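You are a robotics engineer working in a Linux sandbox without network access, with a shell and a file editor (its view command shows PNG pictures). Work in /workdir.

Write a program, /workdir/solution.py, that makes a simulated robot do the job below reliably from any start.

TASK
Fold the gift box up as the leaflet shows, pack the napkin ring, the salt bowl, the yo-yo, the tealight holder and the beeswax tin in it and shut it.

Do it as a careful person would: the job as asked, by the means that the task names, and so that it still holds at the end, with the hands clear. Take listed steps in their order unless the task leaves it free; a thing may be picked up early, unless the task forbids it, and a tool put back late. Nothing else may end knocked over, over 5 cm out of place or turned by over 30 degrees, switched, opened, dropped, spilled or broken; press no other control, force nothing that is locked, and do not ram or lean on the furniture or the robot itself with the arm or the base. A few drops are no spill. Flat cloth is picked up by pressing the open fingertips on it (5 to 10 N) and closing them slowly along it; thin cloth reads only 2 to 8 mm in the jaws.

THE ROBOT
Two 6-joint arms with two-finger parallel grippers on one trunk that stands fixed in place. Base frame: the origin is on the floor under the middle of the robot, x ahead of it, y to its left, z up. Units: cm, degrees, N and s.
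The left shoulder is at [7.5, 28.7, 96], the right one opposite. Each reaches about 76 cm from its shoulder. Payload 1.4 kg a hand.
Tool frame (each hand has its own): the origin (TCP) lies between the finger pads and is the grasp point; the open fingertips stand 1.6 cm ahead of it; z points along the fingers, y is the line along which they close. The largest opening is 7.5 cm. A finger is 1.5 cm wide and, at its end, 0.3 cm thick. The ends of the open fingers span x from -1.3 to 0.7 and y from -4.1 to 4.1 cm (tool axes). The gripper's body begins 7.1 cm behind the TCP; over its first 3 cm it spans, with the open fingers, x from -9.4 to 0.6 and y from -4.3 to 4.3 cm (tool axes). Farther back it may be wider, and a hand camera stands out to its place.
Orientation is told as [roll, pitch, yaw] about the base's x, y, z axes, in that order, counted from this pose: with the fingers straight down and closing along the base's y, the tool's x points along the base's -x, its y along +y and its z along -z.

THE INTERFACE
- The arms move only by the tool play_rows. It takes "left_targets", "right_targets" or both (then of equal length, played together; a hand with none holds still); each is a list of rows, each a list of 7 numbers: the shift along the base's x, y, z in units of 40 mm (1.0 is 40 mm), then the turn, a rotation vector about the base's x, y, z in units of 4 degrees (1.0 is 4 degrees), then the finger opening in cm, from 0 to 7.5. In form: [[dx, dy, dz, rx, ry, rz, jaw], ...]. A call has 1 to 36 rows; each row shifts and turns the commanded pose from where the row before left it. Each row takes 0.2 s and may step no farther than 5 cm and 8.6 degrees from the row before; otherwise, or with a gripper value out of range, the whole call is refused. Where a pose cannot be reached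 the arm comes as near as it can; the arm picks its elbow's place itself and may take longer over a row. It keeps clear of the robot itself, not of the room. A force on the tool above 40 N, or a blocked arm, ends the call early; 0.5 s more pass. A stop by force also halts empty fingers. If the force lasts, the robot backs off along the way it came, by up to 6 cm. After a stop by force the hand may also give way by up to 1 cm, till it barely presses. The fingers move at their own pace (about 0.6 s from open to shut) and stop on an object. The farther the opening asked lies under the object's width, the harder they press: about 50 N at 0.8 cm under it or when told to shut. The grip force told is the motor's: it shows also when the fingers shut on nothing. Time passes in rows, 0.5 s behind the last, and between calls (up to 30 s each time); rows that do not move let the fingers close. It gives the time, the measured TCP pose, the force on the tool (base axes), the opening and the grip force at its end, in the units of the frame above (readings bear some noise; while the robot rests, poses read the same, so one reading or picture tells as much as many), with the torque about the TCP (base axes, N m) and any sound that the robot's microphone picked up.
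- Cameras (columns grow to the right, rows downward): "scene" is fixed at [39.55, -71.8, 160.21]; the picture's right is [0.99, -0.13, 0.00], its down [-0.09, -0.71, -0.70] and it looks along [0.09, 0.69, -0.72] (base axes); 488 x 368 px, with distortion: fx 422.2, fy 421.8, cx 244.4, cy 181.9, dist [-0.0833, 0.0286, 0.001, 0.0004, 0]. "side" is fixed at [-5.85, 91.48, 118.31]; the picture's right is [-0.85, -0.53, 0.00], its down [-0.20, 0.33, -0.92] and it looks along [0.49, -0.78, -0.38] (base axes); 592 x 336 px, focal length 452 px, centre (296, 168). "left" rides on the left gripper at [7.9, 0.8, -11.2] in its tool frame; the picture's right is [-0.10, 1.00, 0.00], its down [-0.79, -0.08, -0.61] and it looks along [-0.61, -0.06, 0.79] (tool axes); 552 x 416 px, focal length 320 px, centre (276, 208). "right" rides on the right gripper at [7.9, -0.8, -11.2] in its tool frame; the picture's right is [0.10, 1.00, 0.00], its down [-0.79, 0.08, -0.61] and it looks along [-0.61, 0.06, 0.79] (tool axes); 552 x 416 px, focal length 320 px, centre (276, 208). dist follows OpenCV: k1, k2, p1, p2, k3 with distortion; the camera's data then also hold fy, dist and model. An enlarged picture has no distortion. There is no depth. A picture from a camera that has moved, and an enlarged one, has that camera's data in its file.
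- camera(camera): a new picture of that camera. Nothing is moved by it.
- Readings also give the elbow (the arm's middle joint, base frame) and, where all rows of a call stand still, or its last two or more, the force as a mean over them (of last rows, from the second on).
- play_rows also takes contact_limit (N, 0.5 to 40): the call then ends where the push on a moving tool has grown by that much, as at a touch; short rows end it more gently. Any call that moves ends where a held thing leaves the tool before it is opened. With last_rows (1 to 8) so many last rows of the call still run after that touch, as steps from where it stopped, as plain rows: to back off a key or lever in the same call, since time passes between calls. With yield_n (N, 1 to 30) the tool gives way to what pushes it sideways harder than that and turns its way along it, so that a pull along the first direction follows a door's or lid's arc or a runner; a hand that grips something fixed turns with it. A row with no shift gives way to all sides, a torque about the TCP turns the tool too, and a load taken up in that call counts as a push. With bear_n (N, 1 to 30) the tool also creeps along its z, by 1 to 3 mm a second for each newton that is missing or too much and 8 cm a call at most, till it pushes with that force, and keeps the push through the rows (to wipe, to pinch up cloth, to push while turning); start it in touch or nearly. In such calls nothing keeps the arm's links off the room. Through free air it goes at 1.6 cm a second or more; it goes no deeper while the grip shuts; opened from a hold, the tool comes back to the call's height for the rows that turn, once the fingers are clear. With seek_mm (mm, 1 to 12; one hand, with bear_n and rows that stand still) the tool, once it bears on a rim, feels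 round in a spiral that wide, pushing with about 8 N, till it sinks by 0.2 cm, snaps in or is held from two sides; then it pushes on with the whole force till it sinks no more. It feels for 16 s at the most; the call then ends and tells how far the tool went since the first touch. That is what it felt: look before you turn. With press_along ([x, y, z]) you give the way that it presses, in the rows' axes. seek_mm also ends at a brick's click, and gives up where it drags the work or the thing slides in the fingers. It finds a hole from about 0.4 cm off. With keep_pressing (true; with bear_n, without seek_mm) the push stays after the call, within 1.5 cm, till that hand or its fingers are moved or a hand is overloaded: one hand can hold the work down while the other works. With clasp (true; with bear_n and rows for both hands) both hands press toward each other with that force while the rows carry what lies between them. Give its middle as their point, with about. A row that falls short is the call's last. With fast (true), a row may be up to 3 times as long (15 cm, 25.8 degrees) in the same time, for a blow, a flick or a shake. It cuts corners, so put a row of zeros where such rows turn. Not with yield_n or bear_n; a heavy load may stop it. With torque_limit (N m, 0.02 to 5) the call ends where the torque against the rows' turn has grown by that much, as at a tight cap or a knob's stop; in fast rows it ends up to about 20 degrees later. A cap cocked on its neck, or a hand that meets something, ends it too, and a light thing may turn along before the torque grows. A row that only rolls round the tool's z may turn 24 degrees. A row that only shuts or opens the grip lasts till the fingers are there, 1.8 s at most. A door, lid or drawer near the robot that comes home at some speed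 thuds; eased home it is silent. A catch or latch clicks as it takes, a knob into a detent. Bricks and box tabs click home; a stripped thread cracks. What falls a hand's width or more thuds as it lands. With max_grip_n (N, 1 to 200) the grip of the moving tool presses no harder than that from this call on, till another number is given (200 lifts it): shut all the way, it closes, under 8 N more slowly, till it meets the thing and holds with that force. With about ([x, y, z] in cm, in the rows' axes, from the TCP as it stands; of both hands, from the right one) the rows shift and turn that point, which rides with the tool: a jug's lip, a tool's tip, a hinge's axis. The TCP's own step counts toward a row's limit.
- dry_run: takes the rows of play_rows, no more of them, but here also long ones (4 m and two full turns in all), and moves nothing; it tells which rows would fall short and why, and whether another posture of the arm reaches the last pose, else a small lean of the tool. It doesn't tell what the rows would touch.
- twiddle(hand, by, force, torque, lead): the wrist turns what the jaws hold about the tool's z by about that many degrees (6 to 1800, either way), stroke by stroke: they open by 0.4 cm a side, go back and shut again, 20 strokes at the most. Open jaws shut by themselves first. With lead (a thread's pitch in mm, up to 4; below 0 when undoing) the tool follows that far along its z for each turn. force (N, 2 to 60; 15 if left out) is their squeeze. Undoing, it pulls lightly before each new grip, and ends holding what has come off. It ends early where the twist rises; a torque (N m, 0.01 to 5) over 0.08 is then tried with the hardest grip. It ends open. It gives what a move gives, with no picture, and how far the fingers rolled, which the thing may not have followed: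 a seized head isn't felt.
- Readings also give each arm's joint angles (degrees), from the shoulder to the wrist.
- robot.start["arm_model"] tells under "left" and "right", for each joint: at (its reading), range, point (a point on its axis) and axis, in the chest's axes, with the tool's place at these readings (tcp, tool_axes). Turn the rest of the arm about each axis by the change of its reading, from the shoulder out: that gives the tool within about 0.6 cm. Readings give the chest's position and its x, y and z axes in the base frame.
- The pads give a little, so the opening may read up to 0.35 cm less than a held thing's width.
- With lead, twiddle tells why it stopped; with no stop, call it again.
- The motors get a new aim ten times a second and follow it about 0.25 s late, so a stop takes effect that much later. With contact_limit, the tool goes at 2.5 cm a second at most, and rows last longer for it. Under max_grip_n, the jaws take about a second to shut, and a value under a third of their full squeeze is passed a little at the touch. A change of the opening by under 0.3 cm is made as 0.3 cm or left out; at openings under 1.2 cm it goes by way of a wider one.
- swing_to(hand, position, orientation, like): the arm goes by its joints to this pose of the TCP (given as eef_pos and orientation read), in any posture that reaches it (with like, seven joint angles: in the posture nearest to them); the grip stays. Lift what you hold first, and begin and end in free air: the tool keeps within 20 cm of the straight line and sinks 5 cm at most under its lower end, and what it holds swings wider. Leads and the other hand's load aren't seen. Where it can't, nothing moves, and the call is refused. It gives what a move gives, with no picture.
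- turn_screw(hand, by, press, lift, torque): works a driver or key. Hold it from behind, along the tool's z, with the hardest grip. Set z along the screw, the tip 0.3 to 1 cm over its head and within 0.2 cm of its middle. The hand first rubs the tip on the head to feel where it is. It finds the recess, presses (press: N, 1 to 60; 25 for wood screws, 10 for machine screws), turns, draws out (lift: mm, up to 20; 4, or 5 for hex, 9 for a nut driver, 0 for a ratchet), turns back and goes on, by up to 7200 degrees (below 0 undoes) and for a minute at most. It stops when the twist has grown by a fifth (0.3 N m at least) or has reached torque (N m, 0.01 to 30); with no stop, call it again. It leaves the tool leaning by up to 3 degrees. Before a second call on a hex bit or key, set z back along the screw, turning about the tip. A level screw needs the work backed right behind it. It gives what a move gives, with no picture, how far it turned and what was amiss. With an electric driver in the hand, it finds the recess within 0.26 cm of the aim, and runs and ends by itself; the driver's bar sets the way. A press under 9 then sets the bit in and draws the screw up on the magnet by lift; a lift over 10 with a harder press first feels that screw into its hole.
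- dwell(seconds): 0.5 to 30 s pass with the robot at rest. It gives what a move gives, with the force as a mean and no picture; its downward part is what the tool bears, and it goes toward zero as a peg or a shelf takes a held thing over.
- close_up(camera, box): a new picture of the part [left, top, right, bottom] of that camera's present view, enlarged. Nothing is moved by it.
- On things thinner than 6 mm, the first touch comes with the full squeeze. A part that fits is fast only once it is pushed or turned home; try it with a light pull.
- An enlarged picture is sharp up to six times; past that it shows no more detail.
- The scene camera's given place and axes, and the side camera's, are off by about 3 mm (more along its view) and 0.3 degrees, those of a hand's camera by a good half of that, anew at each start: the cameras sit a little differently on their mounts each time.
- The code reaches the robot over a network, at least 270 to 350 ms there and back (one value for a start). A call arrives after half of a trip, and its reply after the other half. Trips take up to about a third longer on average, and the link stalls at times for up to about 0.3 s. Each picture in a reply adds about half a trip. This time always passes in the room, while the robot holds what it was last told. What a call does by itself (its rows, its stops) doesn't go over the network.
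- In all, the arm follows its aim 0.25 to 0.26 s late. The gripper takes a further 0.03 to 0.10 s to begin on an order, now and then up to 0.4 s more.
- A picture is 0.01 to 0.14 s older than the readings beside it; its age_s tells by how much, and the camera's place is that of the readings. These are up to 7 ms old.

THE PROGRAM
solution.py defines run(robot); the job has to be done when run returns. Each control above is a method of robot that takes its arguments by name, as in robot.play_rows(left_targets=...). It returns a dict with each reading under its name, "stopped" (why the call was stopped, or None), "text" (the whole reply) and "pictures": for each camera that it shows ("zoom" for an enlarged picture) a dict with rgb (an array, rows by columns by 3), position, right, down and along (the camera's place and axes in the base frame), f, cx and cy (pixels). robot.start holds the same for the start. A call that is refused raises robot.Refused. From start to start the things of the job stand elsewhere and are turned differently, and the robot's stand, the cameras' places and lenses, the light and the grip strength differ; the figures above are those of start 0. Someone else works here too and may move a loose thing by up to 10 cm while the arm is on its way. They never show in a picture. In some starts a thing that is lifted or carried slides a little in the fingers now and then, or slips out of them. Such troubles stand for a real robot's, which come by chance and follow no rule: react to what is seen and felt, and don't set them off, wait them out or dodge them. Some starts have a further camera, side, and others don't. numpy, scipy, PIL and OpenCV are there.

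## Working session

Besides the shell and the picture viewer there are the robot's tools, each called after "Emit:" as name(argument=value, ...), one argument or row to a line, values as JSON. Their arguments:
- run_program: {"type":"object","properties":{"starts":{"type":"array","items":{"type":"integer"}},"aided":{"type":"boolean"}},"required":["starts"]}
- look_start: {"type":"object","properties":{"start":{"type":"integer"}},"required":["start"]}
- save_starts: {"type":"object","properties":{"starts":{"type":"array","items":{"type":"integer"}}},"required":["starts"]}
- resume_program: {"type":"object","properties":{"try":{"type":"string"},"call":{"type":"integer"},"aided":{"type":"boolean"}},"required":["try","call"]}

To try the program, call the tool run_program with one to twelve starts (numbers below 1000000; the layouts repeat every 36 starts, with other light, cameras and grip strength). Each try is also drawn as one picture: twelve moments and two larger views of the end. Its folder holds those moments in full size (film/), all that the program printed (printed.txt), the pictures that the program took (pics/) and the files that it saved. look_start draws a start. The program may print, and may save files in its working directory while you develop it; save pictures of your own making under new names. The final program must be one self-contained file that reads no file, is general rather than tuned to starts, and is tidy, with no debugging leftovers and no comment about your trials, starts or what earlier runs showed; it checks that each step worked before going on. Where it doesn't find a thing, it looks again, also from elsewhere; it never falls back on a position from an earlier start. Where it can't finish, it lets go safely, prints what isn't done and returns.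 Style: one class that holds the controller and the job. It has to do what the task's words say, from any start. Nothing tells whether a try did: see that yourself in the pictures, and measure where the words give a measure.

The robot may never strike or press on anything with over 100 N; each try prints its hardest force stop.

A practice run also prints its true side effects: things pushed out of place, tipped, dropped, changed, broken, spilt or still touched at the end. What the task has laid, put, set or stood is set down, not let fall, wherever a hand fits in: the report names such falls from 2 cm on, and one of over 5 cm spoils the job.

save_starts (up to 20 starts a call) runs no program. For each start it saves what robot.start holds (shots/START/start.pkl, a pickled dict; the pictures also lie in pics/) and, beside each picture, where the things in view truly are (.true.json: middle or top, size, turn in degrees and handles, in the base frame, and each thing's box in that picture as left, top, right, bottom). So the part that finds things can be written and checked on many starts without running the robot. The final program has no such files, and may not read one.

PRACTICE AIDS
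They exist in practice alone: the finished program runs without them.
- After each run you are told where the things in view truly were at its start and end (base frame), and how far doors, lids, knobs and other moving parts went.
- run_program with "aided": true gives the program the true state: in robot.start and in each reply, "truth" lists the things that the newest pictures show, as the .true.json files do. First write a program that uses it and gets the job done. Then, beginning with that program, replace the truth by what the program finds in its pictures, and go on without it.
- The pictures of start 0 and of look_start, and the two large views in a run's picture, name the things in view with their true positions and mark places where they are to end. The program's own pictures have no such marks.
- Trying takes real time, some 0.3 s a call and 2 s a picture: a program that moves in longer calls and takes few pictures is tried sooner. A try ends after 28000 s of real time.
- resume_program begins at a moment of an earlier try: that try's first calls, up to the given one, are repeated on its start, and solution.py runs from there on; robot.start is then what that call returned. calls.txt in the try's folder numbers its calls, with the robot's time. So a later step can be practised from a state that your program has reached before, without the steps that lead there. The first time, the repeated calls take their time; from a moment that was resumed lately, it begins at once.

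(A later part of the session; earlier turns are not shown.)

```bash
cd /workdir && cat src/6_tray.py; sed -n 298,308p src/3_control.py; sed -n 1,22p src/4_seeing.py
```

```text
    # --------------------------------------------------------------------------- folding the tray

    def depth(self):
        """How far from the robot the table is free."""
        return self.backdrop[abs(self.backdrop[:, 1] - 17) < 28, 0].min()

    def bench(self, g):
        """Where both hands can work on a side: before the leaflet, with that side on the table."""
        x = max(np.clip(self.depth() - 21, 35, 39), self.edge + (10.7 if g < 0 else 5.5))
        return on_table(x, np.interp(x, (37, 43), (7.5, 1)) if g > 0 else np.interp(x, (42, 48), (7.5, -1)))

    def last_station(self):
        """Where the box is packed and shut."""
        return max(43, self.edge + 11.5), -9, 15

    def bench_for_strokes(self, g):
        x, yaw = (min(self.bench(g)[0, 3], 38), 0) if g > 0 else (37.5, 8)
        return on_table(max(x, self.edge + 8 - 2 * g), 14, yaw)

    def drawn_nearer(self):
        return self.box @ pose(p=(min(max(40, self.edge + 8.5) - self.box[0, 3], 0) / self.box[0, 0], 0, 0))

    def workspace(self):
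        """Points on all of the table that the box, and the hand before its front wall, will pass over."""
        stops = [self.box, self.drawn_nearer(), self.bench_for_strokes(1), self.bench(1), self.bench(-1)]
        points = [box_points(a @ nudge(t * offset(inv(a) @ b)), {})
                  for a, b in zip(stops, stops[1:]) for t in np.linspace(0, 1, 5)]
        points += [box_points(station(*place), TRAY) for place in ((43, -9, 36), self.last_station())]
        points.append(apply(self.bench(-1), list(itertools.product(range(-9, 2), range(-32, -19), [0]))))
        return np.vstack(points)

    def draw_nearer(self):
        """Pulls the flat blank toward the robot with two fingertips behind its far edge."""
        goal = self.drawn_nearer()
        shift = (inv(self.box) @ goal)[:3, 3]

        def keys(dip, along):
            return [Key(R=pointing(0, dip, 180), at=(15.8, along, 5), tip=(0.6, 0), width=7.5, squeeze=0),
                    Key(by=(0, 0, -3.8)), Key(by=(0, 0, -1.4), speed=0.3), Key(push=(0, 0, -2)),
                    Key(by=shift - (1.8, 0, 0), speed=0.6)]

        self.frame = self.box
        hand, *way = max(itertools.product(HANDS, range(45, 81, 5), (6, 4, 8)),
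                         key=lambda w: min(self.ease(w[0], keys(*w[1:])), 3) + w[1] / 50 - abs(w[2] - 6) / 4)
        self.park(OTHER[hand])
        self.travel(hand, keys(*way)[0])
        self.move(hand, *keys(*way), Key(by=(0.5, 0, 2), push=(0, 0, 0)), Key(by=(0, 0, 4)))
        self.box = goal

    def side_hinge(self, g):
        """The frame on a side's crease, with x toward the box's middle."""
        return self.box @ pose(rz(90 + 90 * g), (9.15 * g, 0, 0))

    def stroke_keys(self, g, flip, along, roll, grip):
        """The keys above a side's crease, on the floor beside it, and rolled over."""
        angle = self.folds[f'{FLANK[g]} side']
        inside = min(2.6, 7.1 - WALL * cos(angle))
        return [Key(R=upright(flip, -3), at=(inside, along, 3.5 + WALL * sin(angle)), tip=(0, flip),
                    width=7.5, squeeze=0),
                Key(R=upright(flip, -4), at=(inside, along, THICKNESS), push=(0, 0, -min(grip + 4, 21))),
                Key(R=upright(flip, roll), by=(-1, 0, 0), width=5), Key(by=(0, 0, 6), width=7.5, push=(0, 0, 0))]

    def plan_stroke(self, g, vain):
        """The best way to lift a side by its edge: hand, flip, place along the crease, roll and grip; or None.

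        Ways like those that were tried in vain count for less.
        """
        self.frame, angle = self.side_hinge(g), self.folds[f'{FLANK[g]} side']
        rolls = (30, 38, 46) if angle > 6 else (30,)
        grip = ((18, 14, 18) if angle < 12 else (11, 14, 18))[len(vain) % 3]
        ways = []
        for hand, *way in itertools.product(HANDS, (1, -1), (0, -3, 3, -6, 6), rolls, {grip, min(grip, 14)}):
            flip, along, roll, force = way
            ease = self.ease(hand, self.stroke_keys(g, *way))
            if ease > 0.4 and apply(self.frame, (2.3, along, 0))[0] > self.edge + 1.5:
                doubt = sum(other[:k] == (hand, flip, along)[:k] for other in vain for k in (2, 3))
                ways.append((min(ease, 3) + (roll - abs(along)) / 10 + force / 2 - doubt / 5, hand, *way))
        return max(ways)[1:] if ways else None

    def stroke(self, g, hand, flip, along, roll, grip):
        """Holds the floor down with one finger and lifts the side's edge with the other one's pad."""
        above, beside, _, away = self.stroke_keys(g, flip, along, roll, grip)
        span = beside['at'][0] + WALL * cos(self.folds[f'{FLANK[g]} side'])
        self.park(OTHER[hand])
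        self.frame = self.side_hinge(g)
        self.travel(hand, above)
        self.touch_down(hand, beside['at'], -beside['push'][2])
        self.move(hand, Key(R=beside['R']), Key(width=span - 0.3, squeeze=6, rows=2), hold=2, max_grip_n=grip)
        width = self.opening(hand)
        self.move(hand, Key(R=upright(flip), width=width),
                  Key(R=upright(flip, roll), by=(-1, 0, 0), width=width - 1.6, push=(0, 0, -grip - 2), turn=5), hold=20)
        self.move(hand, Key(tip=(0, 0), width=7.5, squeeze=0, push=(0, 0, 0)), away)

    def look_at_side(self, hand, g):
        self.move(hand, Key(width=0, squeeze=0, tip=(0, 0)))
        ears = [f'{FLANK[g]} {end} ear' for end in END.values()]
        self.look(hand, {f'{FLANK[g]} side': (0, 95)}, ('floor', 'front', *ears), (-0.2 * g, -0.3, -1))

    def slide_box(self, goal):
        """Takes the box by a standing side and slides it to the goal."""
        shift = goal @ inv(self.box)

        def merit(g, hand, flip, along, roll, pitch):
            keys = [Key(R=M[:3, :3] @ upright(flip, roll, pitch), at=apply(M, (-1, along, z)), tip=(0, 0), width=7)
                    for M in (self.side_hinge(g), shift @ self.side_hinge(g)) for z in (1.5, 7.5)]
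            ease = self.ease(hand, keys)
            return min(ease, 4, 5 * ease) - abs(pitch) / 50 - abs(along + 4 * g) / 20 - abs(roll + 8) / 9

        self.frame = np.eye(4)
        angles = {g: self.folds[f'{flank} side'] for g, flank in FLANK.items()}
        standing = [g for g in angles if angles[g] >= min(max(angles.values()), STANDING)]
        places = (0, 3, -3) if any(name.endswith('ear') for name in self.folds) else (0, 4, -4, 7, -7)
        g, hand, flip, along, roll, pitch = max(
            itertools.product(standing, HANDS, (1, -1), places, (-8, 0), (0, -20, 20)), key=lambda way: merit(*way))
        R, at = upright(flip, roll, pitch), ry(roll) @ (0, along, 1.5)
        self.park(OTHER[hand])
        self.frame = self.side_hinge(g)
        self.travel(hand, Key(R=R, at=at + (-1, 0, 6), tip=(0, 0), width=7, squeeze=0))
        self.move(hand, Key(by=(0, 0, -6)), Key(at=at, width=0, rows=5), hold=6, max_grip_n=30)
        self.box, self.frame = goal, shift @ self.frame
        self.move(hand, Key(R=R, at=at + (0, 0, 0.1), speed=1, turn=2.5), Key(at=at, rows=2),
                  Key(by=(-1, 0, 0), width=7, rows=8), Key(by=(0, 0, 6.5)))
        self.look_at_side(hand, g)

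    def raise_sides(self):
        """Lifts both sides stroke by stroke, bringing the blank to where the arm can do it."""
        sides = {g: f'{flank} side' for g, flank in FLANK.items()}
        vain = []
        for g, side in sides.items():
            if side in self.folds:
                self.look_at_side('left', g)
            self.folds.setdefault(side, 0)
        for _ in range(40):
            angles = {g: self.folds[side] for g, side in sides.items()}
            low = sorted((g for g in sides if angles[g] < STANDING), key=lambda g: -g - angles[g])
            if not low:
                return
            g, way = next(((g, way) for g in low if (way := self.plan_stroke(g, vain))), (low[0], None))
            cramped = cKDTree(self.backdrop).query(box_points(self.box, self.folds))[0].min() < 3.5
            if way and not (len(low) == 1 and (cramped or len(vain) > 3)):
                try:
                    self.stroke(g, *way)
                except RuntimeError:
                    self.let_go(way[0])
                self.look_at_side(way[0], g)
                vain = [] if self.folds[sides[g]] > angles[g] + 3.5 else vain + [way]
            elif max(angles.values()) > 38:
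                self.slide_box(self.bench_for_strokes(g))
                vain = vain[-1:]
            else:
                self.draw_nearer()
                self.look('left')
        raise RuntimeError("the sides don't stay up")

    def to_bench(self, g):
        for _ in range(2):
            if norm(offset(inv(self.bench(g)) @ self.box) / (1.5, 3, 1, 1, 1, 6)) > 1:
                self.slide_box(self.bench(g))

    def crease_side(self, g):
        """Holds the floor down and bends a side far over, so that it springs back to upright."""
        side = f'{FLANK[g]} side'

        def key(angle):
            x, _, z = ry(angle) @ (-WALL, 0, 0) + ry(max(angle, 90)) @ (1.6, 0, -0.2)
            return Key(at=(g * (9.15 - x), -3.5, z + THICKNESS / 2),
                       push=np.clip((angle - 55) / 9, 0, 8) * np.array((-g * sin(angle), 0, cos(angle))))

        if self.folds[side] < STANDING:
            self.raise_sides()
        self.to_bench(g)
        start = key(self.folds[side])['at']
        self.park('left')
        self.travel('right', Key(R=facing('right', -5 * (g > 0)), at=np.add(start, (1.2 * g, 0, 4)), tip=(0.6, -g),
                                 width=4, squeeze=0))
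        self.travel('left', Key(R=facing('left'), at=(0, 9, 8), tip=(0.6, 0), width=7, squeeze=0))
        self.touch_down('left', (0, 9, THICKNESS), 16)
        self.move('right', Key(by=(0, 0, -4)), *map(key, np.linspace(self.folds[side], 160, 24)), hold=28)
        self.move('right', *[Key(key(angle), push=(0, 0, 0)) for angle in range(140, 70, -10)], Key(by=(0, 0, 5)))
        self.let_go('left')
        self.folds[side] = 88
        self.park('right')
        self.look('left', {side: (0, 105)}, toward=(0.4 * g, 0, -1))
        if self.folds[side] < 80:
            raise RuntimeError(f'the {side} sinks back')

    def check_grip(self, hand, name):
        if not 0.05 < self.opening(hand) < 0.7:
            raise RuntimeError(f'the {name} is not in the jaws')

    def hold_side(self, hand, g, along):
        """Grips a side, leaning it out a little, and holds the box down by it."""
        self.travel(hand, Key(R=facing(hand, 3 * g - 3), at=(9.6 * g, along, 7.5), tip=(0.6, 0), width=4, squeeze=0))
        self.move(hand, Key(R=facing(hand, 6 * g), at=(9.25 * g, along, 1)), Key(width=0, rows=3), hold=4, max_grip_n=40)
        self.check_grip(hand, f'{FLANK[g]} side')
        self.move(hand, Key(push=(0, 0, -14)))

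    def fold_ear(self, g, e):
        """Swings an ear in and well past the square, while the other hand holds its side."""
        hand = 'left' if e > 0 else 'right'
        ear = f'{FLANK[g]} {END[e]} ear'

        def key(angle, z=2.5):
            return Key(at=(g * (9.15 - 3.6 * sin(angle)), e * (9.33 + 3.6 * cos(angle)), z))

        first = self.folds.get(ear, 0) - 50
        self.to_bench(g)
        self.park(OTHER[hand])
        self.travel(hand, Key(key(first, 7.5), R=facing(hand), tip=(-0.6, 0), width=0, squeeze=0))
        self.hold_side(OTHER[hand], g, -6.5 * e)
        self.move(hand, *map(key, np.linspace(first, 150, 20)), hold=25)
        self.move(hand, *map(key, (125, 100, 80, 60, 45)), key(45, 7.5))
        self.let_go(OTHER[hand])
        self.folds[ear] = 90
        self.park(OTHER[hand])
        self.look(hand)

    @staticmethod
    def front_key(y, z, roll, width, push=(0, 0, 0), **more):
        """The jaws astride the front wall; y and z place the inner finger, from the wall's foot."""
        return Key(R=rz(90) @ upright(1, roll), at=(0, y - 9.65, z), tip=(0, 1), width=width, push=push,
                   speed=0.8, **more)

    def raise_front(self):
        """Tips the box to get the fingers under the front wall, and stands that wall up.

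        The inner finger leads its far end. A wall that is curled already is caught by the outer one.
        """
        key = self.front_key
        self.to_bench(-1)
        self.park('left')
        self.travel('right', key(-13, 7, -45, 0, squeeze=0))
        self.hold_side('left', -1, 3)
        self.move('right', key(-12.5, 2, -55, 0), key(-12, 1.2, -55, 0))
        self.move('left', Key(push=(0, 0, -1)), Key(R=rx(-14) @ facing('left'), at=(-9.15, 3.4, 2.8), speed=0.3))
        self.move('right', key(-6.8, 1.2, -55, 0), key(-6.3, 3.3, -55, 0))
        self.move('left', Key(R=facing('left', 1), at=(-9.15, 3, 1), speed=0.3), Key(push=(0, 0, -18)))
        if self.folds['top'] < 25:
            self.move('right', key(-6.2, 6.1, -52, 0), key(-4.4, 7.6, -46, 0), key(-1.9, 8.5, -38, 2),
                      key(1.2, 8.6, -28, 5, (0, 3, 0)), key(2.6, 7.2, -20, 6, (0, 3, -3)))
        else:
            self.move('right', key(-6.2, 6.1, -52, 0), key(-1.9, 8.6, -54, 7.2), key(1.4, 8.6, -54, 7.2, (0, 2, 0)),
                      key(2.6, 7.9, -50, 5.8, (0, 3, 0)), key(3.3, 7, -43, 4.7, (0, 4, -1)),
                      key(3.7, 5.4, -24, 4.2, (0, 3, -5)))

    def roll_front(self):
        """Rolls the wall's inner half down over the ears and squeezes the two halves together.

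        The jaws close on a rising slant, because the tabs ride up on the floor on their way.
        """
        key = self.front_key
        self.move('right', key(3.7, 5.4, -24, 4.2, (0, 3, -5)), Key(rows=8), key(3.7, 3.4, -5, 4.1, (0, 3, -5)),
                  key(3.2, 2, 3, 3.7, (0, 1, -5)), key(2.9, 1.1, 7, 3.6, (0, 0, -4)))
        for grip, y, z, roll, width in ((15, 2.3, 1, 6, 2.9), (30, 1.4, 1, 4, 1.8), (50, 1.1, 1.1, 1, 1.3), (50, 1, 1.2, -4, 1.2)):
            if self.opening('right') > 1.15:
                self.move('right', key(y, z, roll, width, (0, 0, -2), squeeze=4, rows=5), hold=10, max_grip_n=grip)
        if not 0.6 < self.opening('right') < 1.6:
            raise RuntimeError("the front wall doesn't roll over")
        self.move('right', Key(tip=(0, 0), push=(0, 0, 0), width=1.5, squeeze=0, rows=4),
                  Key(R=astride(), at=(0, -9.3, 2.9), push=(0, 0, 2), rows=6))

    def sink_tabs(self):
        """Presses the gripped wall's tabs into their slots, while the left hand holds the box down.

        The inner finger keeps the wall's foot over the slots, and the outer one swings up onto its top.
        """
        self.travel('left', Key(R=facing('left'), at=(0, 13, 8), tip=(0.6, 0), width=7, squeeze=0))
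        self.touch_down('left', (0, 13, THICKNESS), 20)
        self.move_both({'left': [Key(push=(0, 5, -20))], 'right': [Key(push=(0, -11, 0))]}, hold=2)
        self.move('right', Key(R=astride(0, 5, -5), tip=(0.6, 1), width=1.3, squeeze=0, rows=4), Key(width=7.5, rows=20),
                  *[Key(R=astride(yaw, lean, -5)) for yaw, lean in ((25, 18), (50, 32), (70, 39), (83, 38))],
                  Key(R=astride(83, 20, -5), turn=1.5))
        for _ in range(3):
            self.move('right', Key(R=astride(84, 20, -5), tip=(0, -1), push=(2, -9, -6), rows=4),
                      Key(R=astride(87, 20, -5), push=(8.5, -8, -26), rows=16), hold=15)
            self.move('right', Key(R=astride(83, 22, -5), push=(0, -11, 0)), hold=3)
            if self.heard.count('click') >= 2:
                break
        self.move_both({'left': [Key(push=(0, 0, -10))], 'right': [Key(push=(0, 0, 0)), Key(by=(0, 0.5, 7))]})
        self.let_go('left')

    def grip_front(self, z):
        self.move('right', Key(R=astride(), at=(0, -9.3, z), push=(0, 0, 0)),
                  Key(width=0.9, squeeze=0.9, rows=3), hold=4, max_grip_n=50)
        if not 0.6 < self.opening('right') < 1.3:
            raise RuntimeError('the front wall is not in the jaws')

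    def above_front(self):
        self.travel('right', Key(self.front_key(0.35, 8, 0, 4, squeeze=0), tip=(0, 0)))

    def fold_front(self):
        """Rolls the front wall over the ears and presses it down until its tabs click into the floor."""
        self.look_at_front()
        if self.folds['front'] < 75:
            self.heard.clear()
            self.raise_front()
            self.folds.update(front=52, top=52, inner=60)
            self.roll_front()
            self.grip_front(2.7)
            self.let_go('left')
        else:
            self.above_front()
            self.grip_front(2.7)
        self.folds.update(TRAY)
        self.sink_tabs()
        self.look_at_front()
        if self.heard.count('click') < 2 or self.folds['front'] < 75:
            raise RuntimeError("the front wall's tabs have not clicked home")

    def look_at_front(self):
        """Tells whether the front wall lies flat, has sprung back part of the way, or stands."""
        self.park('left')
        shapes = (0, 0, 0), (25, 0, 0), (52, 10, 10), (52, 52, 20), (52, 52, 60), (90, 90, 90)
        self.look_among('right', [dict(zip(('front', 'top', 'inner'), shape)) for shape in shapes])

    def fold_back(self):
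        """Stands the tray on its back wall for a while, which bends that wall up."""
        hinge = np.array((0, 9.65, THICKNESS / 2))
        way = [Key(R=upright(1, 0, 20 - tilt), at=hinge + rx(-tilt) @ ((-9.15, 1, 2) - hinge), tip=(0, 0),
                   push=np.array((0, 0.2, -1)) * np.interp(tilt, (0, 60, 90), (0, 2, 12)), turn=3)
               for tilt in np.linspace(0, 93, 17)]
        above = Key(way[0], at=(-9.15, 1, 8), width=4, squeeze=0)
        self.park('left')
        self.bring_tray(*self.best_station([above, *way], min(self.bench(-1)[0, 3], 44) + np.array((1, 3)),
                                           (-3, -4.5, -1.5, -6), (5, 8, 11), [0]))
        self.let_go('right')
        self.park('right')
        self.look('left')
        self.travel('left', above)
        self.move('left', Key(way[0], speed=1), Key(width=0, rows=3), hold=4, max_grip_n=50)
        self.check_grip('left', 'left side')
        self.move('left', *way)
        self.wait(8)
        self.move('left', *way[::-1])
        self.let_go('left')
        self.folds['back'] = 33
        self.look('left', {'back': (0, 60)}, of=('floor', 'lid'), toward=(0.3, 0, -1))
        if self.folds['back'] < 18:
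            raise RuntimeError('the back wall sinks back')
        q, margin = joints(hand, poses)
        if margin.min() < -5:
            return margin.min() / 4
        a, b = capsules(hand, q, aims[0]['width'])
        points = self.obstacles()[::2]
        things = segment_gap(a[:, 1:6, None], b[:, 1:6, None], points, points) - RADIUS[1:6, None]
        table = np.minimum(a, b)[:, :6, 2] - RADIUS[:6] - TABLE
        q, margin = self.motor_angles(hand, poses)
        q = np.r_[q, bearing(hand, q, poses[:, :3, 3], np.array([aim['push'] for aim in aims]))]
        body = body_gap(hand, *capsules(hand, q, aims[0]['width']))
        return min(margin.min() / 4, body.min() - 0.7, things.min(), table.min())
    # -------------------------------------------------------------------------------- seeing

    def own_fingers(self, view, hand, width):
        """The pixels of a hand's camera that its own gripper hides."""
        solids = [[(x, y, -7) for x in (1.2, -10) for y in (-6, 6)] + [(-10, y, -16) for y in (-6, 6)]]
        for g in (1, -1):
            solids.append([(x, g * (width / 2 + y), z)
                           for z, back, thick in ((1.6, -0.7, 0.3), (-3, -4.5, 1.9), (-7, -9.4, 2.6))
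                           for x in (0.6, back) for y in (0, thick)])
        return grown(draw(view, [apply(inv(MOUNT[hand]), solid) for solid in solids]), 11)

    def make_view(self, camera, picture):
        rgb, f = picture['rgb'], picture['f']
        centre = np.array((picture['cx'], picture['cy'])) - 0.5
        if 'dist' in picture:
            lens, plain = (np.array([(f, 0, centre[0]), (0, fy, centre[1]), (0, 0, 1)])
                           for fy in (picture.get('fy', f), f))
            rgb = cv2.undistort(rgb, lens, np.array(picture['dist'], float), None, plain)
        view = dict(camera=camera, rgb=cv2.GaussianBlur(rgb.astype(np.float32), (0, 0), 0.7), f=f,
                    centre=centre, pose=pose(axes(picture['along'], picture['down']), picture['position']))
        blocks = apply(inv(view['pose']), BASE_PLATE)
        hidden = draw(view, blocks[blocks[..., 2].min(1) > 1])
```

```bash
cd /workdir && ls runs | tail -14; cat dev/load.py; cat mk2.py; cat lg.sh; cat mockall.sh
```

```text
115_start9
116_start8
117_start22
117_start23
117_start24
117_start25
117_start26
117_start27
117_start29
117_start30
117_start31
117_start32
117_start33
117_start9
import pickle,json,glob,time,sys
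exec(''.join(open(f).read() for f in sorted(glob.glob('/workdir/src/[1-8]*.py'))))
np.set_printoptions(precision=2,suppress=True,linewidth=200)
class Saved:
    Refused=KeyError
    def __init__(s,n): s.start=pickle.load(open(f'/workdir/shots/{n%36}/start.pkl','rb'))
    def camera(s,camera): return s.start
def truth(n): return {t['name']:t for f in glob.glob(f'/workdir/shots/{n%36}/pics/*.true.json') for t in json.load(open(f))['things']}
def show(ims,cols):
    ims=[np.clip(i,0,255).astype(np.uint8) for i in ims]; ims+=[ims[0]*0]*(-len(ims)%cols)
    cv2.imwrite('/workdir/pics/m.png',np.vstack([np.hstack(ims[i:i+cols]) for i in range(0,len(ims),cols)])[...,::-1])
NAMES=('napkin ring','salt bowl','yo-yo','tealight holder','beeswax tin')

_h=open('/workdir/dev/harness.py').read(); exec(_h[_h.index('TRUE ='):_h.index('class Spy')])
def loadview(f):
    v=pickle.load(open(f,'rb')); raw=cv2.imdecode(v['raw'],1); v['raw']=raw; v['rgb']=cv2.GaussianBlur(raw.astype(np.float32),(0,0),0.7)
    v['clear']=np.unpackbits(v['clear'])[:raw.shape[0]*raw.shape[1]].reshape(raw.shape[:2]).astype(np.float32)
    if 'tan' in v:
        w=np.array((1,0,-v['table'][0]/v['table'][2]),np.float32); v['card']=np.clip(2.5*(v['rgb']@w)/(v['tan']@w)-0.4,0,1)
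    return v
def views(run,*ns): return [loadview(f) for f in sorted(glob.glob(f'/workdir/runs/{run}/view_*.pkl')) if not ns or int(f[-7:-4]) in ns]
def job(run,call,n=0):
    d,r=pickle.load(open(glob.glob(f'/workdir/runs/{run}/state_{call}.pkl')[0],'rb')); s=GiftBoxJob(Saved(n)); s.__dict__.update(d); s.reply=r; return s
def mjob(n,call):
    d,r=pickle.load(open(f'/tmp/mock/{n}/state_{call}.pkl','rb')); s=GiftBoxJob(Saved(n)); s.__dict__.update(d); s.reply=r; return s
"""mk2.py EXPERIMENT [RUN CALL]: builds solution.py from src/, the harness and an experiment; 'final' builds the real one."""
import sys,glob,pickle,zlib,base64
src=''.join(open(f).read() for f in sorted(glob.glob('/workdir/src/[1-9]*.py')))
if sys.argv[1]!='final':
    st=''
    if len(sys.argv)>2:
        f=glob.glob('/workdir/runs/%s/state_%s.pkl'%(sys.argv[2],sys.argv[3]))[0]; st=base64.b64encode(zlib.compress(pickle.dumps(pickle.load(open(f,'rb'))[0]))).decode(); src+='\nSTATE_FILE=%r\n'%f
    src+='\nSTATE=%r\n'%st+open('/workdir/dev/harness.py').read()+open('/workdir/dev/%s.py'%sys.argv[1]).read()
open('/workdir/solution.py','w').write(src); compile(src,'solution.py','exec')
#!/bin/bash
# lg.sh [regex] [lines]: logs of all starts of the last run
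cd /workdir; n=$(ls runs | tail -1 | cut -c1-3); for d in runs/${R:-$n}_*${S}; do echo "## $d $(tail -1 $d/calls.txt | cut -c1-30)"; grep -E "${1:-.}" $d/log.txt | cut -c1-${W:-200} | tail -${2:-60}; done; date +%H:%M
#!/bin/bash
# mockall.sh starts...: runs the mock on a snapshot of solution.py; output in /tmp/mock/out_N.txt
cp /workdir/solution.py /tmp/mock/snap.py; export SRC=/tmp/mock/snap.py G='TIGHT|rror|mock|PRINT|GAVE' OMP_NUM_THREADS=1 OPENBLAS_NUM_THREADS=1
echo "$@" | tr ' ' '\n' | xargs -P 2 -I{} sh -c 'python3 /workdir/mock2.py {} > /tmp/mock/out_{}.txt 2>&1; rm -f /tmp/mock/{}/view*'
for n in "$@"; do uniq /tmp/mock/out_$n.txt | cut -c1-${W:-170} | tail -${T:-6}; done
```

```bash
cd /workdir && grep -nE 'transfer|STEP|PRINT|thud' runs/117_start27/log.txt | cut -c1-260 | head -30; echo; grep -nE 'transfer|find_gifts|identify|check_gift|PRINT|thud|below' runs/117_start31/log.txt | cut -c1-240 | head -50
```

```text
6:transfer right napkin ring 0.6 0 w4.4F1 w4.4F1 w4.4F1
8:transfer right tealight holder 0.6 0 w5.4F1 w5.4F1 w5.4F1
10:transfer right salt bowl 0.6 0 w5.0F1 w5.0F4 w5.0F0
12:transfer right yo-yo 0.6 0 w5.0F1 w5.0F3 w5.0F2
14:   > 196 heard: thud, thud
15:transfer right beeswax tin 0.6 0 w4.9F2 w4.9F2 w4.9F1
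96:transfer right napkin ring 0.6 0 w4.5F2 w4.5F4 w4.5F2
98:transfer right tealight holder 0.6 0 w5.4F0 w5.4F3 w5.4F1
100:transfer right salt bowl 0.6 0 w5.0F1 w5.0F2 w5.0F1
102:transfer right yo-yo 0.6 0 w5.1F0 w5.1F6 w5.1F0
103:transfer right beeswax tin 0.6 0 w7.5F1
105:transfer right beeswax tin 0.6 0 w7.5F1 w7.5F2 w3.6F1
106:transfer right beeswax tin 0.6 0 w0.0F1 w0.0F1 w0.1F0
107:transfer right beeswax tin 0.6 0 w0.1F2 w0.1F1 w0.1F2
108:PRINT Trouble in packing the gifts: a gift is out of reach ['pack'] []
111:PRINT Trouble in packing the gifts: a gift is out of reach ['pack'] []
114:PRINT Trouble in packing the gifts: a gift is out of reach ['pack'] []
117:PRINT Trouble in packing the gifts: a gift is out of reach ['pack'] []

5: below 119 napk True dip80 off0.1 lat-0.1
6:transfer right napkin ring 0.6 0 w4.4F1 w4.4F4 w4.4F1
7: below 133 teal True dip65 off0.1 lat-0.0
8:transfer right tealight holder 0.6 0 w5.4F1 w5.4F6 w5.4F2
9: below 147 salt True dip80 off0.2 lat-0.2
10:transfer right salt bowl 0.6 0 w5.1F2 w5.1F2 w5.1F1
11: below 161 yo-y True dip90 off0.1 lat0.1
12:transfer right yo-yo 0.6 0 w5.1F2 w5.1F4 w5.1F1
13: below 175 bees True dip80 off0.1 lat0.0
14:transfer right beeswax tin 0.6 0 w4.9F2 w4.9F4 w4.9F2
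86:transfer right napkin ring 0.6 0 w7.5F2 w0.0F1 w0.0F3
87: below 505 napk True dip80 off0.5 lat-0.4
88:transfer right napkin ring 0.6 0 w7.5F3 w7.5F2 w5.1F1
89: below 517 napk True dip80 off0.7 lat-0.6
90:transfer right napkin ring 0.6 0 w7.5F2 w7.5F1 w5.1F1
91: below 529 napk True dip80 off0.0 lat0.0
92:transfer right napkin ring 0.6 0 w7.5F1 w7.5F1 w5.2F2
93: below 541 napk True dip80 off0.1 lat0.0
94:transfer right napkin ring 0.6 0 w7.5F0 w7.5F1 w5.1F1
95: below 553 napk True dip80 off0.3 lat-0.1
96:transfer right napkin ring 0.6 0 w7.5F2 w7.5F1 w5.1F0
97: below 565 napk True dip80 off0.2 lat-0.2
98:transfer right napkin ring 0.6 0 w7.5F2 w7.5F1 w5.1F1
99: below 577 napk True dip80 off0.1 lat0.1
100:transfer right napkin ring 0.6 0 w7.5F3 w7.5F1 w5.1F2
101: below 589 napk True dip80 off0.2 lat0.2
102:transfer right napkin ring 0.6 0 w7.5F2 w7.5F1 w5.3F2
103: below 601 napk True dip85 off0.2 lat-0.2
104:transfer right napkin ring 0.6 0 w7.5F1 w7.4F11 w3.2F10
105: below 613 napk True dip85 off0.3 lat0.2
106:transfer right napkin ring 0.6 0 w7.5F1 w7.5F10 w3.2F10
107: below 625 napk True dip80 off0.2 lat-0.2
108:transfer right napkin ring 0.6 0 w7.5F2 w7.5F4 w5.1F1
109: below 637 napk True dip80 off0.2 lat-0.2
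110:transfer right napkin ring 0.6 0 w7.5F1 w7.5F4 w5.2F1
111: below 649 napk True dip80 off0.2 lat-0.2
112:transfer right napkin ring 0.6 0 w7.5F2 w7.5F2 w5.2F1
113:PRINT Trouble in packing the gifts: the gifts keep slipping ['pack'] []
116: below 669 napk True dip80 off0.1 lat-0.0
117:transfer right napkin ring 0.6 0 w7.5F2 w7.5F0 w5.2F1
118: below 681 napk True dip80 off0.2 lat0.2
119:transfer right napkin ring 0.6 0 w7.5F1 w7.5F2 w5.1F1
120: below 693 napk True dip80 off0.1 lat0.1
121:transfer right napkin ring 0.6 0 w7.5F2 w7.5F1 w5.1F1
122: below 705 napk True dip80 off0.5 lat-0.4
123:transfer right napkin ring 0.6 0 w7.5F1 w7.5F2 w5.1F1
124: below 717 napk True dip80 off0.3 lat0.1
125:transfer right napkin ring 0.6 0 w7.5F2 w7.5F1 w5.1F0
126: below 729 napk True dip80 off0.2 lat0.1
127:transfer right napkin ring 0.6 0 w7.5F1 w7.5F2 w5.1F1
```

```bash
cd /workdir && cat dev/harness.py dev/g2.py; sed -n 80,88p runs/117_start31/log.txt | cut -c1-240; ls runs/117_start31/state_* | tail -5; ls runs/117_start31/view_* | sed 's/.*view_//' | tr '\n' ' '; cat shots/27/pics/000_scene.true.json | head -c 2500
```

```text
import pickle, time, traceback, base64, zlib
np.set_printoptions(precision=2, suppress=True, linewidth=250)
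LOG = open('log.txt', 'w')
import builtins
def say(*a): builtins.print(*a, file=LOG, flush=True)
import sys
print = lambda *a: say('PRINT', *a, [f.name for f in traceback.extract_tb(sys.exc_info()[2]) if f.name not in ('g','mb','move','move_both','attempt','play')][-4:], [f.line[:60] for f in traceback.extract_tb(sys.exc_info()[2]) if 'self.move(' in f.line or 'self.travel(' in f.line][:1])
TRUE = {'left front ear':'LFE','right front ear':'RFE','left back ear':'LBE','right back ear':'RBE','left side':'LS','right side':'RS','front wall':'FW','wall top':'WT','inner wall':'IW','back wall':'BW','lid':'LID','left lid wing':'LW','right lid wing':'RW','lid flap':'FL'}
MINE = {**TRUE, 'front':'FW','top':'WT','inner':'IW','back':'BW','left wing':'LW','right wing':'RW','flap':'FL'}
def boxpose(truth):
    d = {t['name']: t for t in truth}; c = np.array(d['gift box']['centre'])
    ref = {'left side':(-9.15,0),'right side':(9.15,0),'front wall':(0,-9.65),'back wall':(0,9.65)}
    A = [(0,0)]; B = [c[:2]]
    for k, v in ref.items():
        if 'gift box '+k in d: A.append(v); B.append(d['gift box '+k]['pivot'][:2])
    A = np.array(A)@[1,1j]; B = np.array(B)@[1,1j]
    y = np.angle(np.sum((B-B.mean())*np.conj(A-A.mean()))) if len(A) > 2 else np.radians(d['gift box']['yaw']); o = B.mean()-A.mean()*np.exp(1j*y)
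    return on_table(o.real, o.imag, np.degrees(y))
class Spy:
    def __init__(s, robot): s.r = robot; s.start = robot.start; s.Refused = robot.Refused; s.n = 0; s.true = {}; s.ang = {}; s.last = robot.start; s.note()
    def note(s):
        s.fresh = set()
        for t in s.last.get('truth') or []:
            s.true[t['name']] = t
            if 'now' in t and t['name'][9:] in TRUE: s.ang[TRUE[t['name'][9:]]] = t['now']; s.fresh.add(TRUE[t['name'][9:]])
    def __getattr__(s, a):
        def call(**k):
            s.n += 1; r = s.last = getattr(s.r, a)(**k); s.note()
            if a == 'swing_to': say('   > resync', k['hand'])
            for l in r.get('text', '').splitlines():
                if not l.startswith(('left_','right_','time_s','chest','truth','left joints','right joints','stops so far','taken')) and 'of its own' not in l: say('   >', s.n, l[:130])
            return r
        return call
class Dev(GiftBoxJob):
    def __init__(s, robot):
        super().__init__(Spy(robot))
        if STATE:
            d = pickle.loads(zlib.decompress(base64.b64decode(STATE))); s.robot.n = d.pop('calls'); s.edge = 26.0; s.__dict__.update(d)
    def save(s, tag):
        d = {k: v for k, v in s.__dict__.items() if k not in ('robot', 'reply') and not callable(v)}
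        pickle.dump(({**d, 'calls': s.robot.n}, {k: v for k, v in s.reply.items() if k != 'pictures'}), open(f'state_{s.robot.n}.pkl', 'wb'))
        say('==', tag, 'call', s.robot.n, 't', round(s.reply['time_s']), 'cpu', round(time.process_time()))
    def make_view(s, camera, picture):
        v = super().make_view(camera, picture)
        pickle.dump({**{k: x for k, x in v.items() if k not in ('rgb', 'card')}, 'raw': cv2.imencode('.png', picture['rgb'])[1], 'clear': np.packbits(v['clear'] > 0), 'box': s.box, 'folds': dict(s.folds), 'gifts': dict(s.gifts), 'truth': s.robot.last.get('truth')}, open(f'view_{s.robot.n:03d}.pkl', 'wb'))
        return v
    def solve_errors(s, *a):
        s.mis = super().solve_errors(*a); return s.mis
    def measure(s, view, box, free):
        s.cam = view['camera'][0]; return super().measure(view, box, free)
    def view_of(s, *a, **k):
        SHARE[0] = ''; return super().view_of(*a, **k)
    def believe(s, fit, enough):
        ok = super().believe(fit, enough); free = fit.folds
        say(' look', s.robot.n, s.cam, SHARE[0][:-1][-40:], '(%.1f,%.1f,%.0f)' % (*s.box[:2, 3], yaw_of(s.box)), s.boxerr(), ' '.join('%s=%.0f/%.0f' % (MINE[n], s.folds.get(n, 0), s.robot.ang.get(MINE[n], np.nan)) for n in free))
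        return ok
    def boxerr(s):
        try: e = offset(inv(boxpose(s.robot.last['truth']))@s.box); return 'err%.1f,%.1f,%.1f' % (e[0], e[1], e[5])
        except Exception: return ''
    def gifterr(s):
        return ' '.join('%s:%.1f,%.1f' % (n[:4], *(p[:2, 3]-s.robot.true[n]['centre'][:2])) + (',%.0f' % ((yaw_of(p)-s.robot.true[n]['yaw']+45) % 90-45) if n[0] == 't' else '') for n, p in s.gifts.items() if n in s.robot.true)
    def state(s, tag='', *hs, only=None):
        out = []; Fi = inv(s.frame)
        for h in hs:
            M = s.place_of(h); k = s.aim[h]
            out.append(f"{h[0]}{apply(Fi@M, s.tip_point(k['tip'], s.opening(h))).round(1)} dR{(Fi[:3,:3]@to_vector(M[:3,:3]@k['pose'][:3,:3].T)).round().astype(int)} w{s.opening(h)} g{s.reply[h+'_gripper_force']:.0f} F{(Fi[:3,:3]@s.reply[h+'_contact_force']).round().astype(int)}")
        say(tag, s.boxerr(), ' '.join('%s=%.0f' % (k, a) for k, a in sorted(s.robot.ang.items()) if abs(a) > 1.5 and k in s.robot.fresh and (not only or k in only)), *out)
def traced(s,name,only,part=slice(-4,None),watch=True):
    f=getattr(s,name)
    def g(*a,**k):
        m=s.move_both; tr=[]
        def mb(paths,**o):
            m(paths,**o); h=list(paths)[0]; tr.append('/'.join('%.0f'%s.robot.ang[n] if n in s.robot.fresh else '?' for n in only(*a))+'w%.1f'%s.opening(h)+'F%.0f'%norm(np.array(s.reply[h+'_contact_force'])))
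        if watch: s.move_both=mb
        try: return f(*a,**k)
        finally:
            s.__dict__.pop('move_both',None); say(name,*[x for x in a if np.size(x)==1],*k.values(),' '.join(tr[part]))
    g.__name__=name
    setattr(s,name,g)
SHARE = ['']
_fit_box = fit_box
def fit_box(*a, **k):
    r = _fit_box(*a, **k); SHARE[0] += '%.2f%s ' % (r.share, ''.join('!' + MINE.get(n, n) for n in r.amiss)); return r
def run(robot):
    try: experiment(robot)
    except Exception as e: say('Error', repr(e)[:150], [(f.name, f.lineno) for f in traceback.extract_tb(e.__traceback__)][2:][-7:])
def zoom(s,tag,at=(0,-8,4),r=14):
    for cam in ('scene',):
        p=s.robot.start['pictures'].get(cam) or s.robot.camera(camera=cam)['pictures'][cam]
        M=pose(axes(p['along'],p['down']),p['position']); c=apply(inv(M)@s.box,at); u,v=c[:2]/c[2]*p['f']+(p['cx'],p['cy']); k=r*p['f']/c[2]
        z=s.robot.close_up(camera=cam,box=[int(u-k),int(v-k*.7),int(u+k),int(v+k*.7)])['pictures']['zoom']; cv2.imwrite(f'z_{tag}.png',z['rgb'][...,::-1])
    for cam in HANDS: cv2.imwrite(f'z_{tag}_{cam}.png',s.robot.camera(camera=cam)['pictures'][cam]['rgb'][...,::-1])
def fine(s,only,pics=()):
    m=s.move_both; n=[0]
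    def mb(paths,**o):
        h=list(paths)[0]; keys=paths[h]
        for i in range(len(keys)):
            m({h:keys[i:i+1]},**{k:v for k,v in o.items() if k!='hold' or i==len(keys)-1}); n[0]+=1
            s.state(' k%d'%n[0],h,only=only)
            if n[0] in pics: zoom(s,'%02d'%n[0])
    s.move_both=mb
_check = GiftBoxJob.check_packing
def check_packing(s):
    ok = _check(s); say(' packed', ok, *['%s(%.1f,%.1f)' % (n[:4], *s.in_box(n)) for n in s.gifts]); return ok
Dev.check_packing = check_packing
_fit_gift = fit_gift
def fit_gift(view, ignored, name, near):
    r = _fit_gift(view, ignored, name, near); LAST[0] = r[:2, 3] - near; return r
LAST = [0]
_below = GiftBoxJob.lies_below
def lies_below(s, hand, name):
    ok = _below(s, hand, name); R = s.aim[hand]['pose']
    say(' below', s.robot.n, name[:4], ok, 'dip%.0f' % np.degrees(np.arcsin(-R[2, 2])), 'off%.1f lat%.1f' % (norm(LAST[0]), LAST[0] @ R[:2, 1])); return ok
Dev.lies_below = lies_below
def experiment(robot):
    s=Dev(robot); done=getattr(s,'stepno',None) or {2:3,3:4,4:6,5:10,6:11,7:12,8:14,9:15,10:16,11:17}.get(getattr(s,'done',0),0)
    side=lambda g,*a:['LS' if g<0 else 'RS']; fw=lambda *a:['FW','WT','IW']
    traced(s,'stroke',side,slice(-1,None)); traced(s,'crease_side',side,slice(-5,-3)); traced(s,'slide_box',lambda *a:['LS','RS'],slice(1,2)); traced(s,'draw_nearer',lambda:[],slice(0))
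    traced(s,'fold_ear',lambda g,e:['LR'[g>0]+'FB'[e>0]+'E','LR'[g>0]+'S'],slice(5,7)); traced(s,'raise_front',fw,slice(-3,None)); traced(s,'roll_front',fw); traced(s,'sink_tabs',fw); traced(s,'fold_back',lambda:['BW'],slice(-4,-1))
    traced(s,'fold_wing',lambda g:['LR'[g>0]+'W'],slice(-5,-2)); traced(s,'fold_flap',lambda:['FL'],slice(-4,-2)); traced(s,'crease_lid',lambda:['BW','LID'],slice(-4,-2)); traced(s,'shut',lambda:['BW','LID','FL'],slice(-6,None))
    traced(s,'transfer',lambda *a:[],slice(-4,-1))
    for s.stepno,st in list(enumerate(s.steps(),1))[done:]:
        if not s.attempt(*st): say('GAVE UP',st[0]); return
        if s.stepno==1: say('cal',len(s.mis),s.mis.max().round(1),s.boxerr(),'edge',s.edge)
        if s.stepno in (2,17): say('gifts',s.gifterr(),'depth',s.depth())
        s.save(st[0])
    say('DONE',' '.join('%s=%.0f'%x for x in s.robot.ang.items()))
 look 473 l 1.00 (39.9,0.5,6) err0.1,-0.1,0.0 BW=27/34 FL=69/70
fold_flap 120w0.2F2 70w2.5F2
== folding the flap call 473 t 1528 cpu 48
crease_lid ?/22w0.0F2 ?/8w0.0F1
== creasing the lid call 482 t 1570 cpu 48
 look 485 r 0.98 (40.4,0.0,14) err0.0,0.1,-0.2 
transfer right napkin ring 0.6 0 w7.5F2 w0.0F1 w0.0F3
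 below 505 napk True dip80 off0.5 lat-0.4
transfer right napkin ring 0.6 0 w7.5F3 w7.5F2 w5.1F1
runs/117_start31/state_433.pkl
runs/117_start31/state_458.pkl
runs/117_start31/state_473.pkl
runs/117_start31/state_482.pkl
runs/117_start31/state_79.pkl
002.pkl 004.pkl 006.pkl 008.pkl 013.pkl 016.pkl 019.pkl 022.pkl 025.pkl 028.pkl 031.pkl 034.pkl 037.pkl 040.pkl 043.pkl 049.pkl 052.pkl 055.pkl 058.pkl 061.pkl 064.pkl 067.pkl 070.pkl 073.pkl 076.pkl 079.pkl 083.pkl 086.pkl 089.pkl 092.pkl 095.pkl 098.pkl 1001.pkl 1008.pkl 1012.pkl 1016.pkl 1021.pkl 1028.pkl 103.pkl 1033.pkl 1040.pkl 1045.pkl 1052.pkl 1057.pkl 106.pkl 1064.pkl 1069.pkl 1076.pkl 1081.pkl 1088.pkl 109.pkl 1093.pkl 1100.pkl 1105.pkl 1112.pkl 1117.pkl 1124.pkl 1129.pkl 1136.pkl 114.pkl 1141.pkl 1148.pkl 1153.pkl 1160.pkl 1165.pkl 1172.pkl 1177.pkl 1184.pkl 119.pkl 128.pkl 133.pkl 142.pkl 147.pkl 156.pkl 161.pkl 170.pkl 175.pkl 190.pkl 199.pkl 208.pkl 217.pkl 224.pkl 233.pkl 242.pkl 251.pkl 260.pkl 267.pkl 280.pkl 292.pkl 306.pkl 320.pkl 334.pkl 348.pkl 353.pkl 382.pkl 385.pkl 393.pkl 402.pkl 406.pkl 414.pkl 423.pkl 433.pkl 440.pkl 449.pkl 458.pkl 464.pkl 473.pkl 485.pkl 489.pkl 493.pkl 496.pkl 500.pkl 505.pkl 512.pkl 517.pkl 524.pkl 529.pkl 536.pkl 541.pkl 548.pkl 553.pkl 560.pkl 565.pkl 572.pkl 577.pkl 584.pkl 589.pkl 596.pkl 601.pkl 608.pkl 613.pkl 620.pkl 625.pkl 632.pkl 637.pkl 644.pkl 649.pkl 656.pkl 660.pkl 664.pkl 669.pkl 676.pkl 681.pkl 688.pkl 693.pkl 700.pkl 705.pkl 712.pkl 717.pkl 724.pkl 729.pkl 736.pkl 741.pkl 748.pkl 753.pkl 760.pkl 765.pkl 772.pkl 777.pkl 784.pkl 789.pkl 796.pkl 801.pkl 808.pkl 813.pkl 820.pkl 825.pkl 832.pkl 836.pkl 840.pkl 845.pkl 852.pkl 857.pkl 864.pkl 869.pkl 876.pkl 881.pkl 888.pkl 893.pkl 900.pkl 905.pkl 912.pkl 917.pkl 924.pkl 929.pkl 936.pkl 941.pkl 948.pkl 953.pkl 960.pkl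 965.pkl 972.pkl 977.pkl 984.pkl 989.pkl 996.pkl {"time_s": 0.0, "things": [{"name": "gift box", "centre": [51.7, 22.8, 74.1], "size": [18.3, 19.3, 0.3], "yaw": 18.0, "tilt": 0, "foot_top_z": [74.0, 74.3], "box": [205, 175, 261, 214]}, {"name": "napkin ring", "centre": [52.0, -4.3, 75.2], "size": [4.6, 4.4, 2.4], "yaw": -154.0, "tilt": 0, "foot_top_z": [74.0, 76.4], "box": [259, 151, 269, 160]}, {"name": "gift box inside", "top": [51.7, 22.9, 74.3], "size": [15.6, 15.6], "yaw": 18.0}, {"name": "salt bowl", "centre": [62.4, -12.1, 75.2], "size": [5.4, 5.1, 2.3], "yaw": -146.0, "tilt": 0, "foot_top_z": [74.0, 76.3], "box": [245, 133, 257, 143]}, {"name": "yo-yo", "centre": [64.0, -1.6, 75.2], "size": [5.2, 5.2, 2.4], "yaw": -59.0, "tilt": 0, "foot_top_z": [74.0, 76.4], "box": [231, 145, 243, 155]}, {"name": "tealight holder", "centre": [42.3, -8.1, 75.2], "size": [5.4, 5.4, 2.4], "yaw": 166.0, "tilt": 0, "foot_top_z": [74.0, 76.4], "box": [279, 149, 297, 164]}, {"name": "beeswax tin", "centre": [50.2, -16.3, 75.0], "size": [5.0, 5.0, 2.0], "yaw": -108.0, "tilt": 0, "foot_top_z": [74.0, 76.0]}, {"name": "gift box left side", "centre": [40.6, 19.2, 74.1], "moves": "turns", "axis": [-0.31, 0.95, 0.0], "pivot": [43.0, 19.9, 74.1], "now": 0.0, "shut_open": [90.0, 0.0], "box": [253, 181, 273, 214]}, {"name": "gift box left front ear", "centre": [44.4, 7.5, 74.1], "handles": [[46.1, 5.7, 74.1]], "moves": "turns", "axis": [-0.95, -0.31, 0.0], "pivot": [43.4, 10.3, 74.1], "now": -0.0, "shut_open": [90.0, 0.0], "box": [262, 172, 274, 182]}, {"name": "gift box left back ear", "centre": [37.0, 30.7, 74.1], "handles": [[37.3, 33.0, 74.1]], "moves": "turns", "axis": [0.95, 0.31, 0.0], "pivot": [37.7, 28.0, 74.1], "now": 0.0, "shut_open": [90.0, 0.0], "box": [251, 213, 265, 225]}, {"name":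 "gift box front wall", "centre": [55.4, 11.2, 74.1], "moves": "turns", "axis": [-0.95, -0.31, 0.0], "pivot": [54.7, 13.6, 74.1], "now": -0.0, "shut_open": [90.0, 0.0], "box": [217, 168, 263, 180]}, {"name": "gift box back wall", "centre": [48.0, 34.3, 74.1], "moves": "turns", "axis": [0.95, 0.31, 0.0], "pivot": [48.7, 31.9, 74.1], "now": -0.0, "shut_open": [90.0, 0.0], "box": [202, 207, 253, 223]}, {"name": "gift box wall top", "centre": [56.3, 8.6, 74.1], "moves": "turns", "axis": [-0.95, -0.31, 0.0], "pivot": [56.2, 8.9, 74.1], "now": -0.0, "shut_open": [90.0, 0.0], "box": [220, 167, 262, 173]}, {"name": "gift box inner wall", "centre": [57.1, 5.9, 74.1], "handles": [[57.6, 4.4, 74.1]], "moves": "turns", "axis": [-0.95, -0.31, 0.0], 
```

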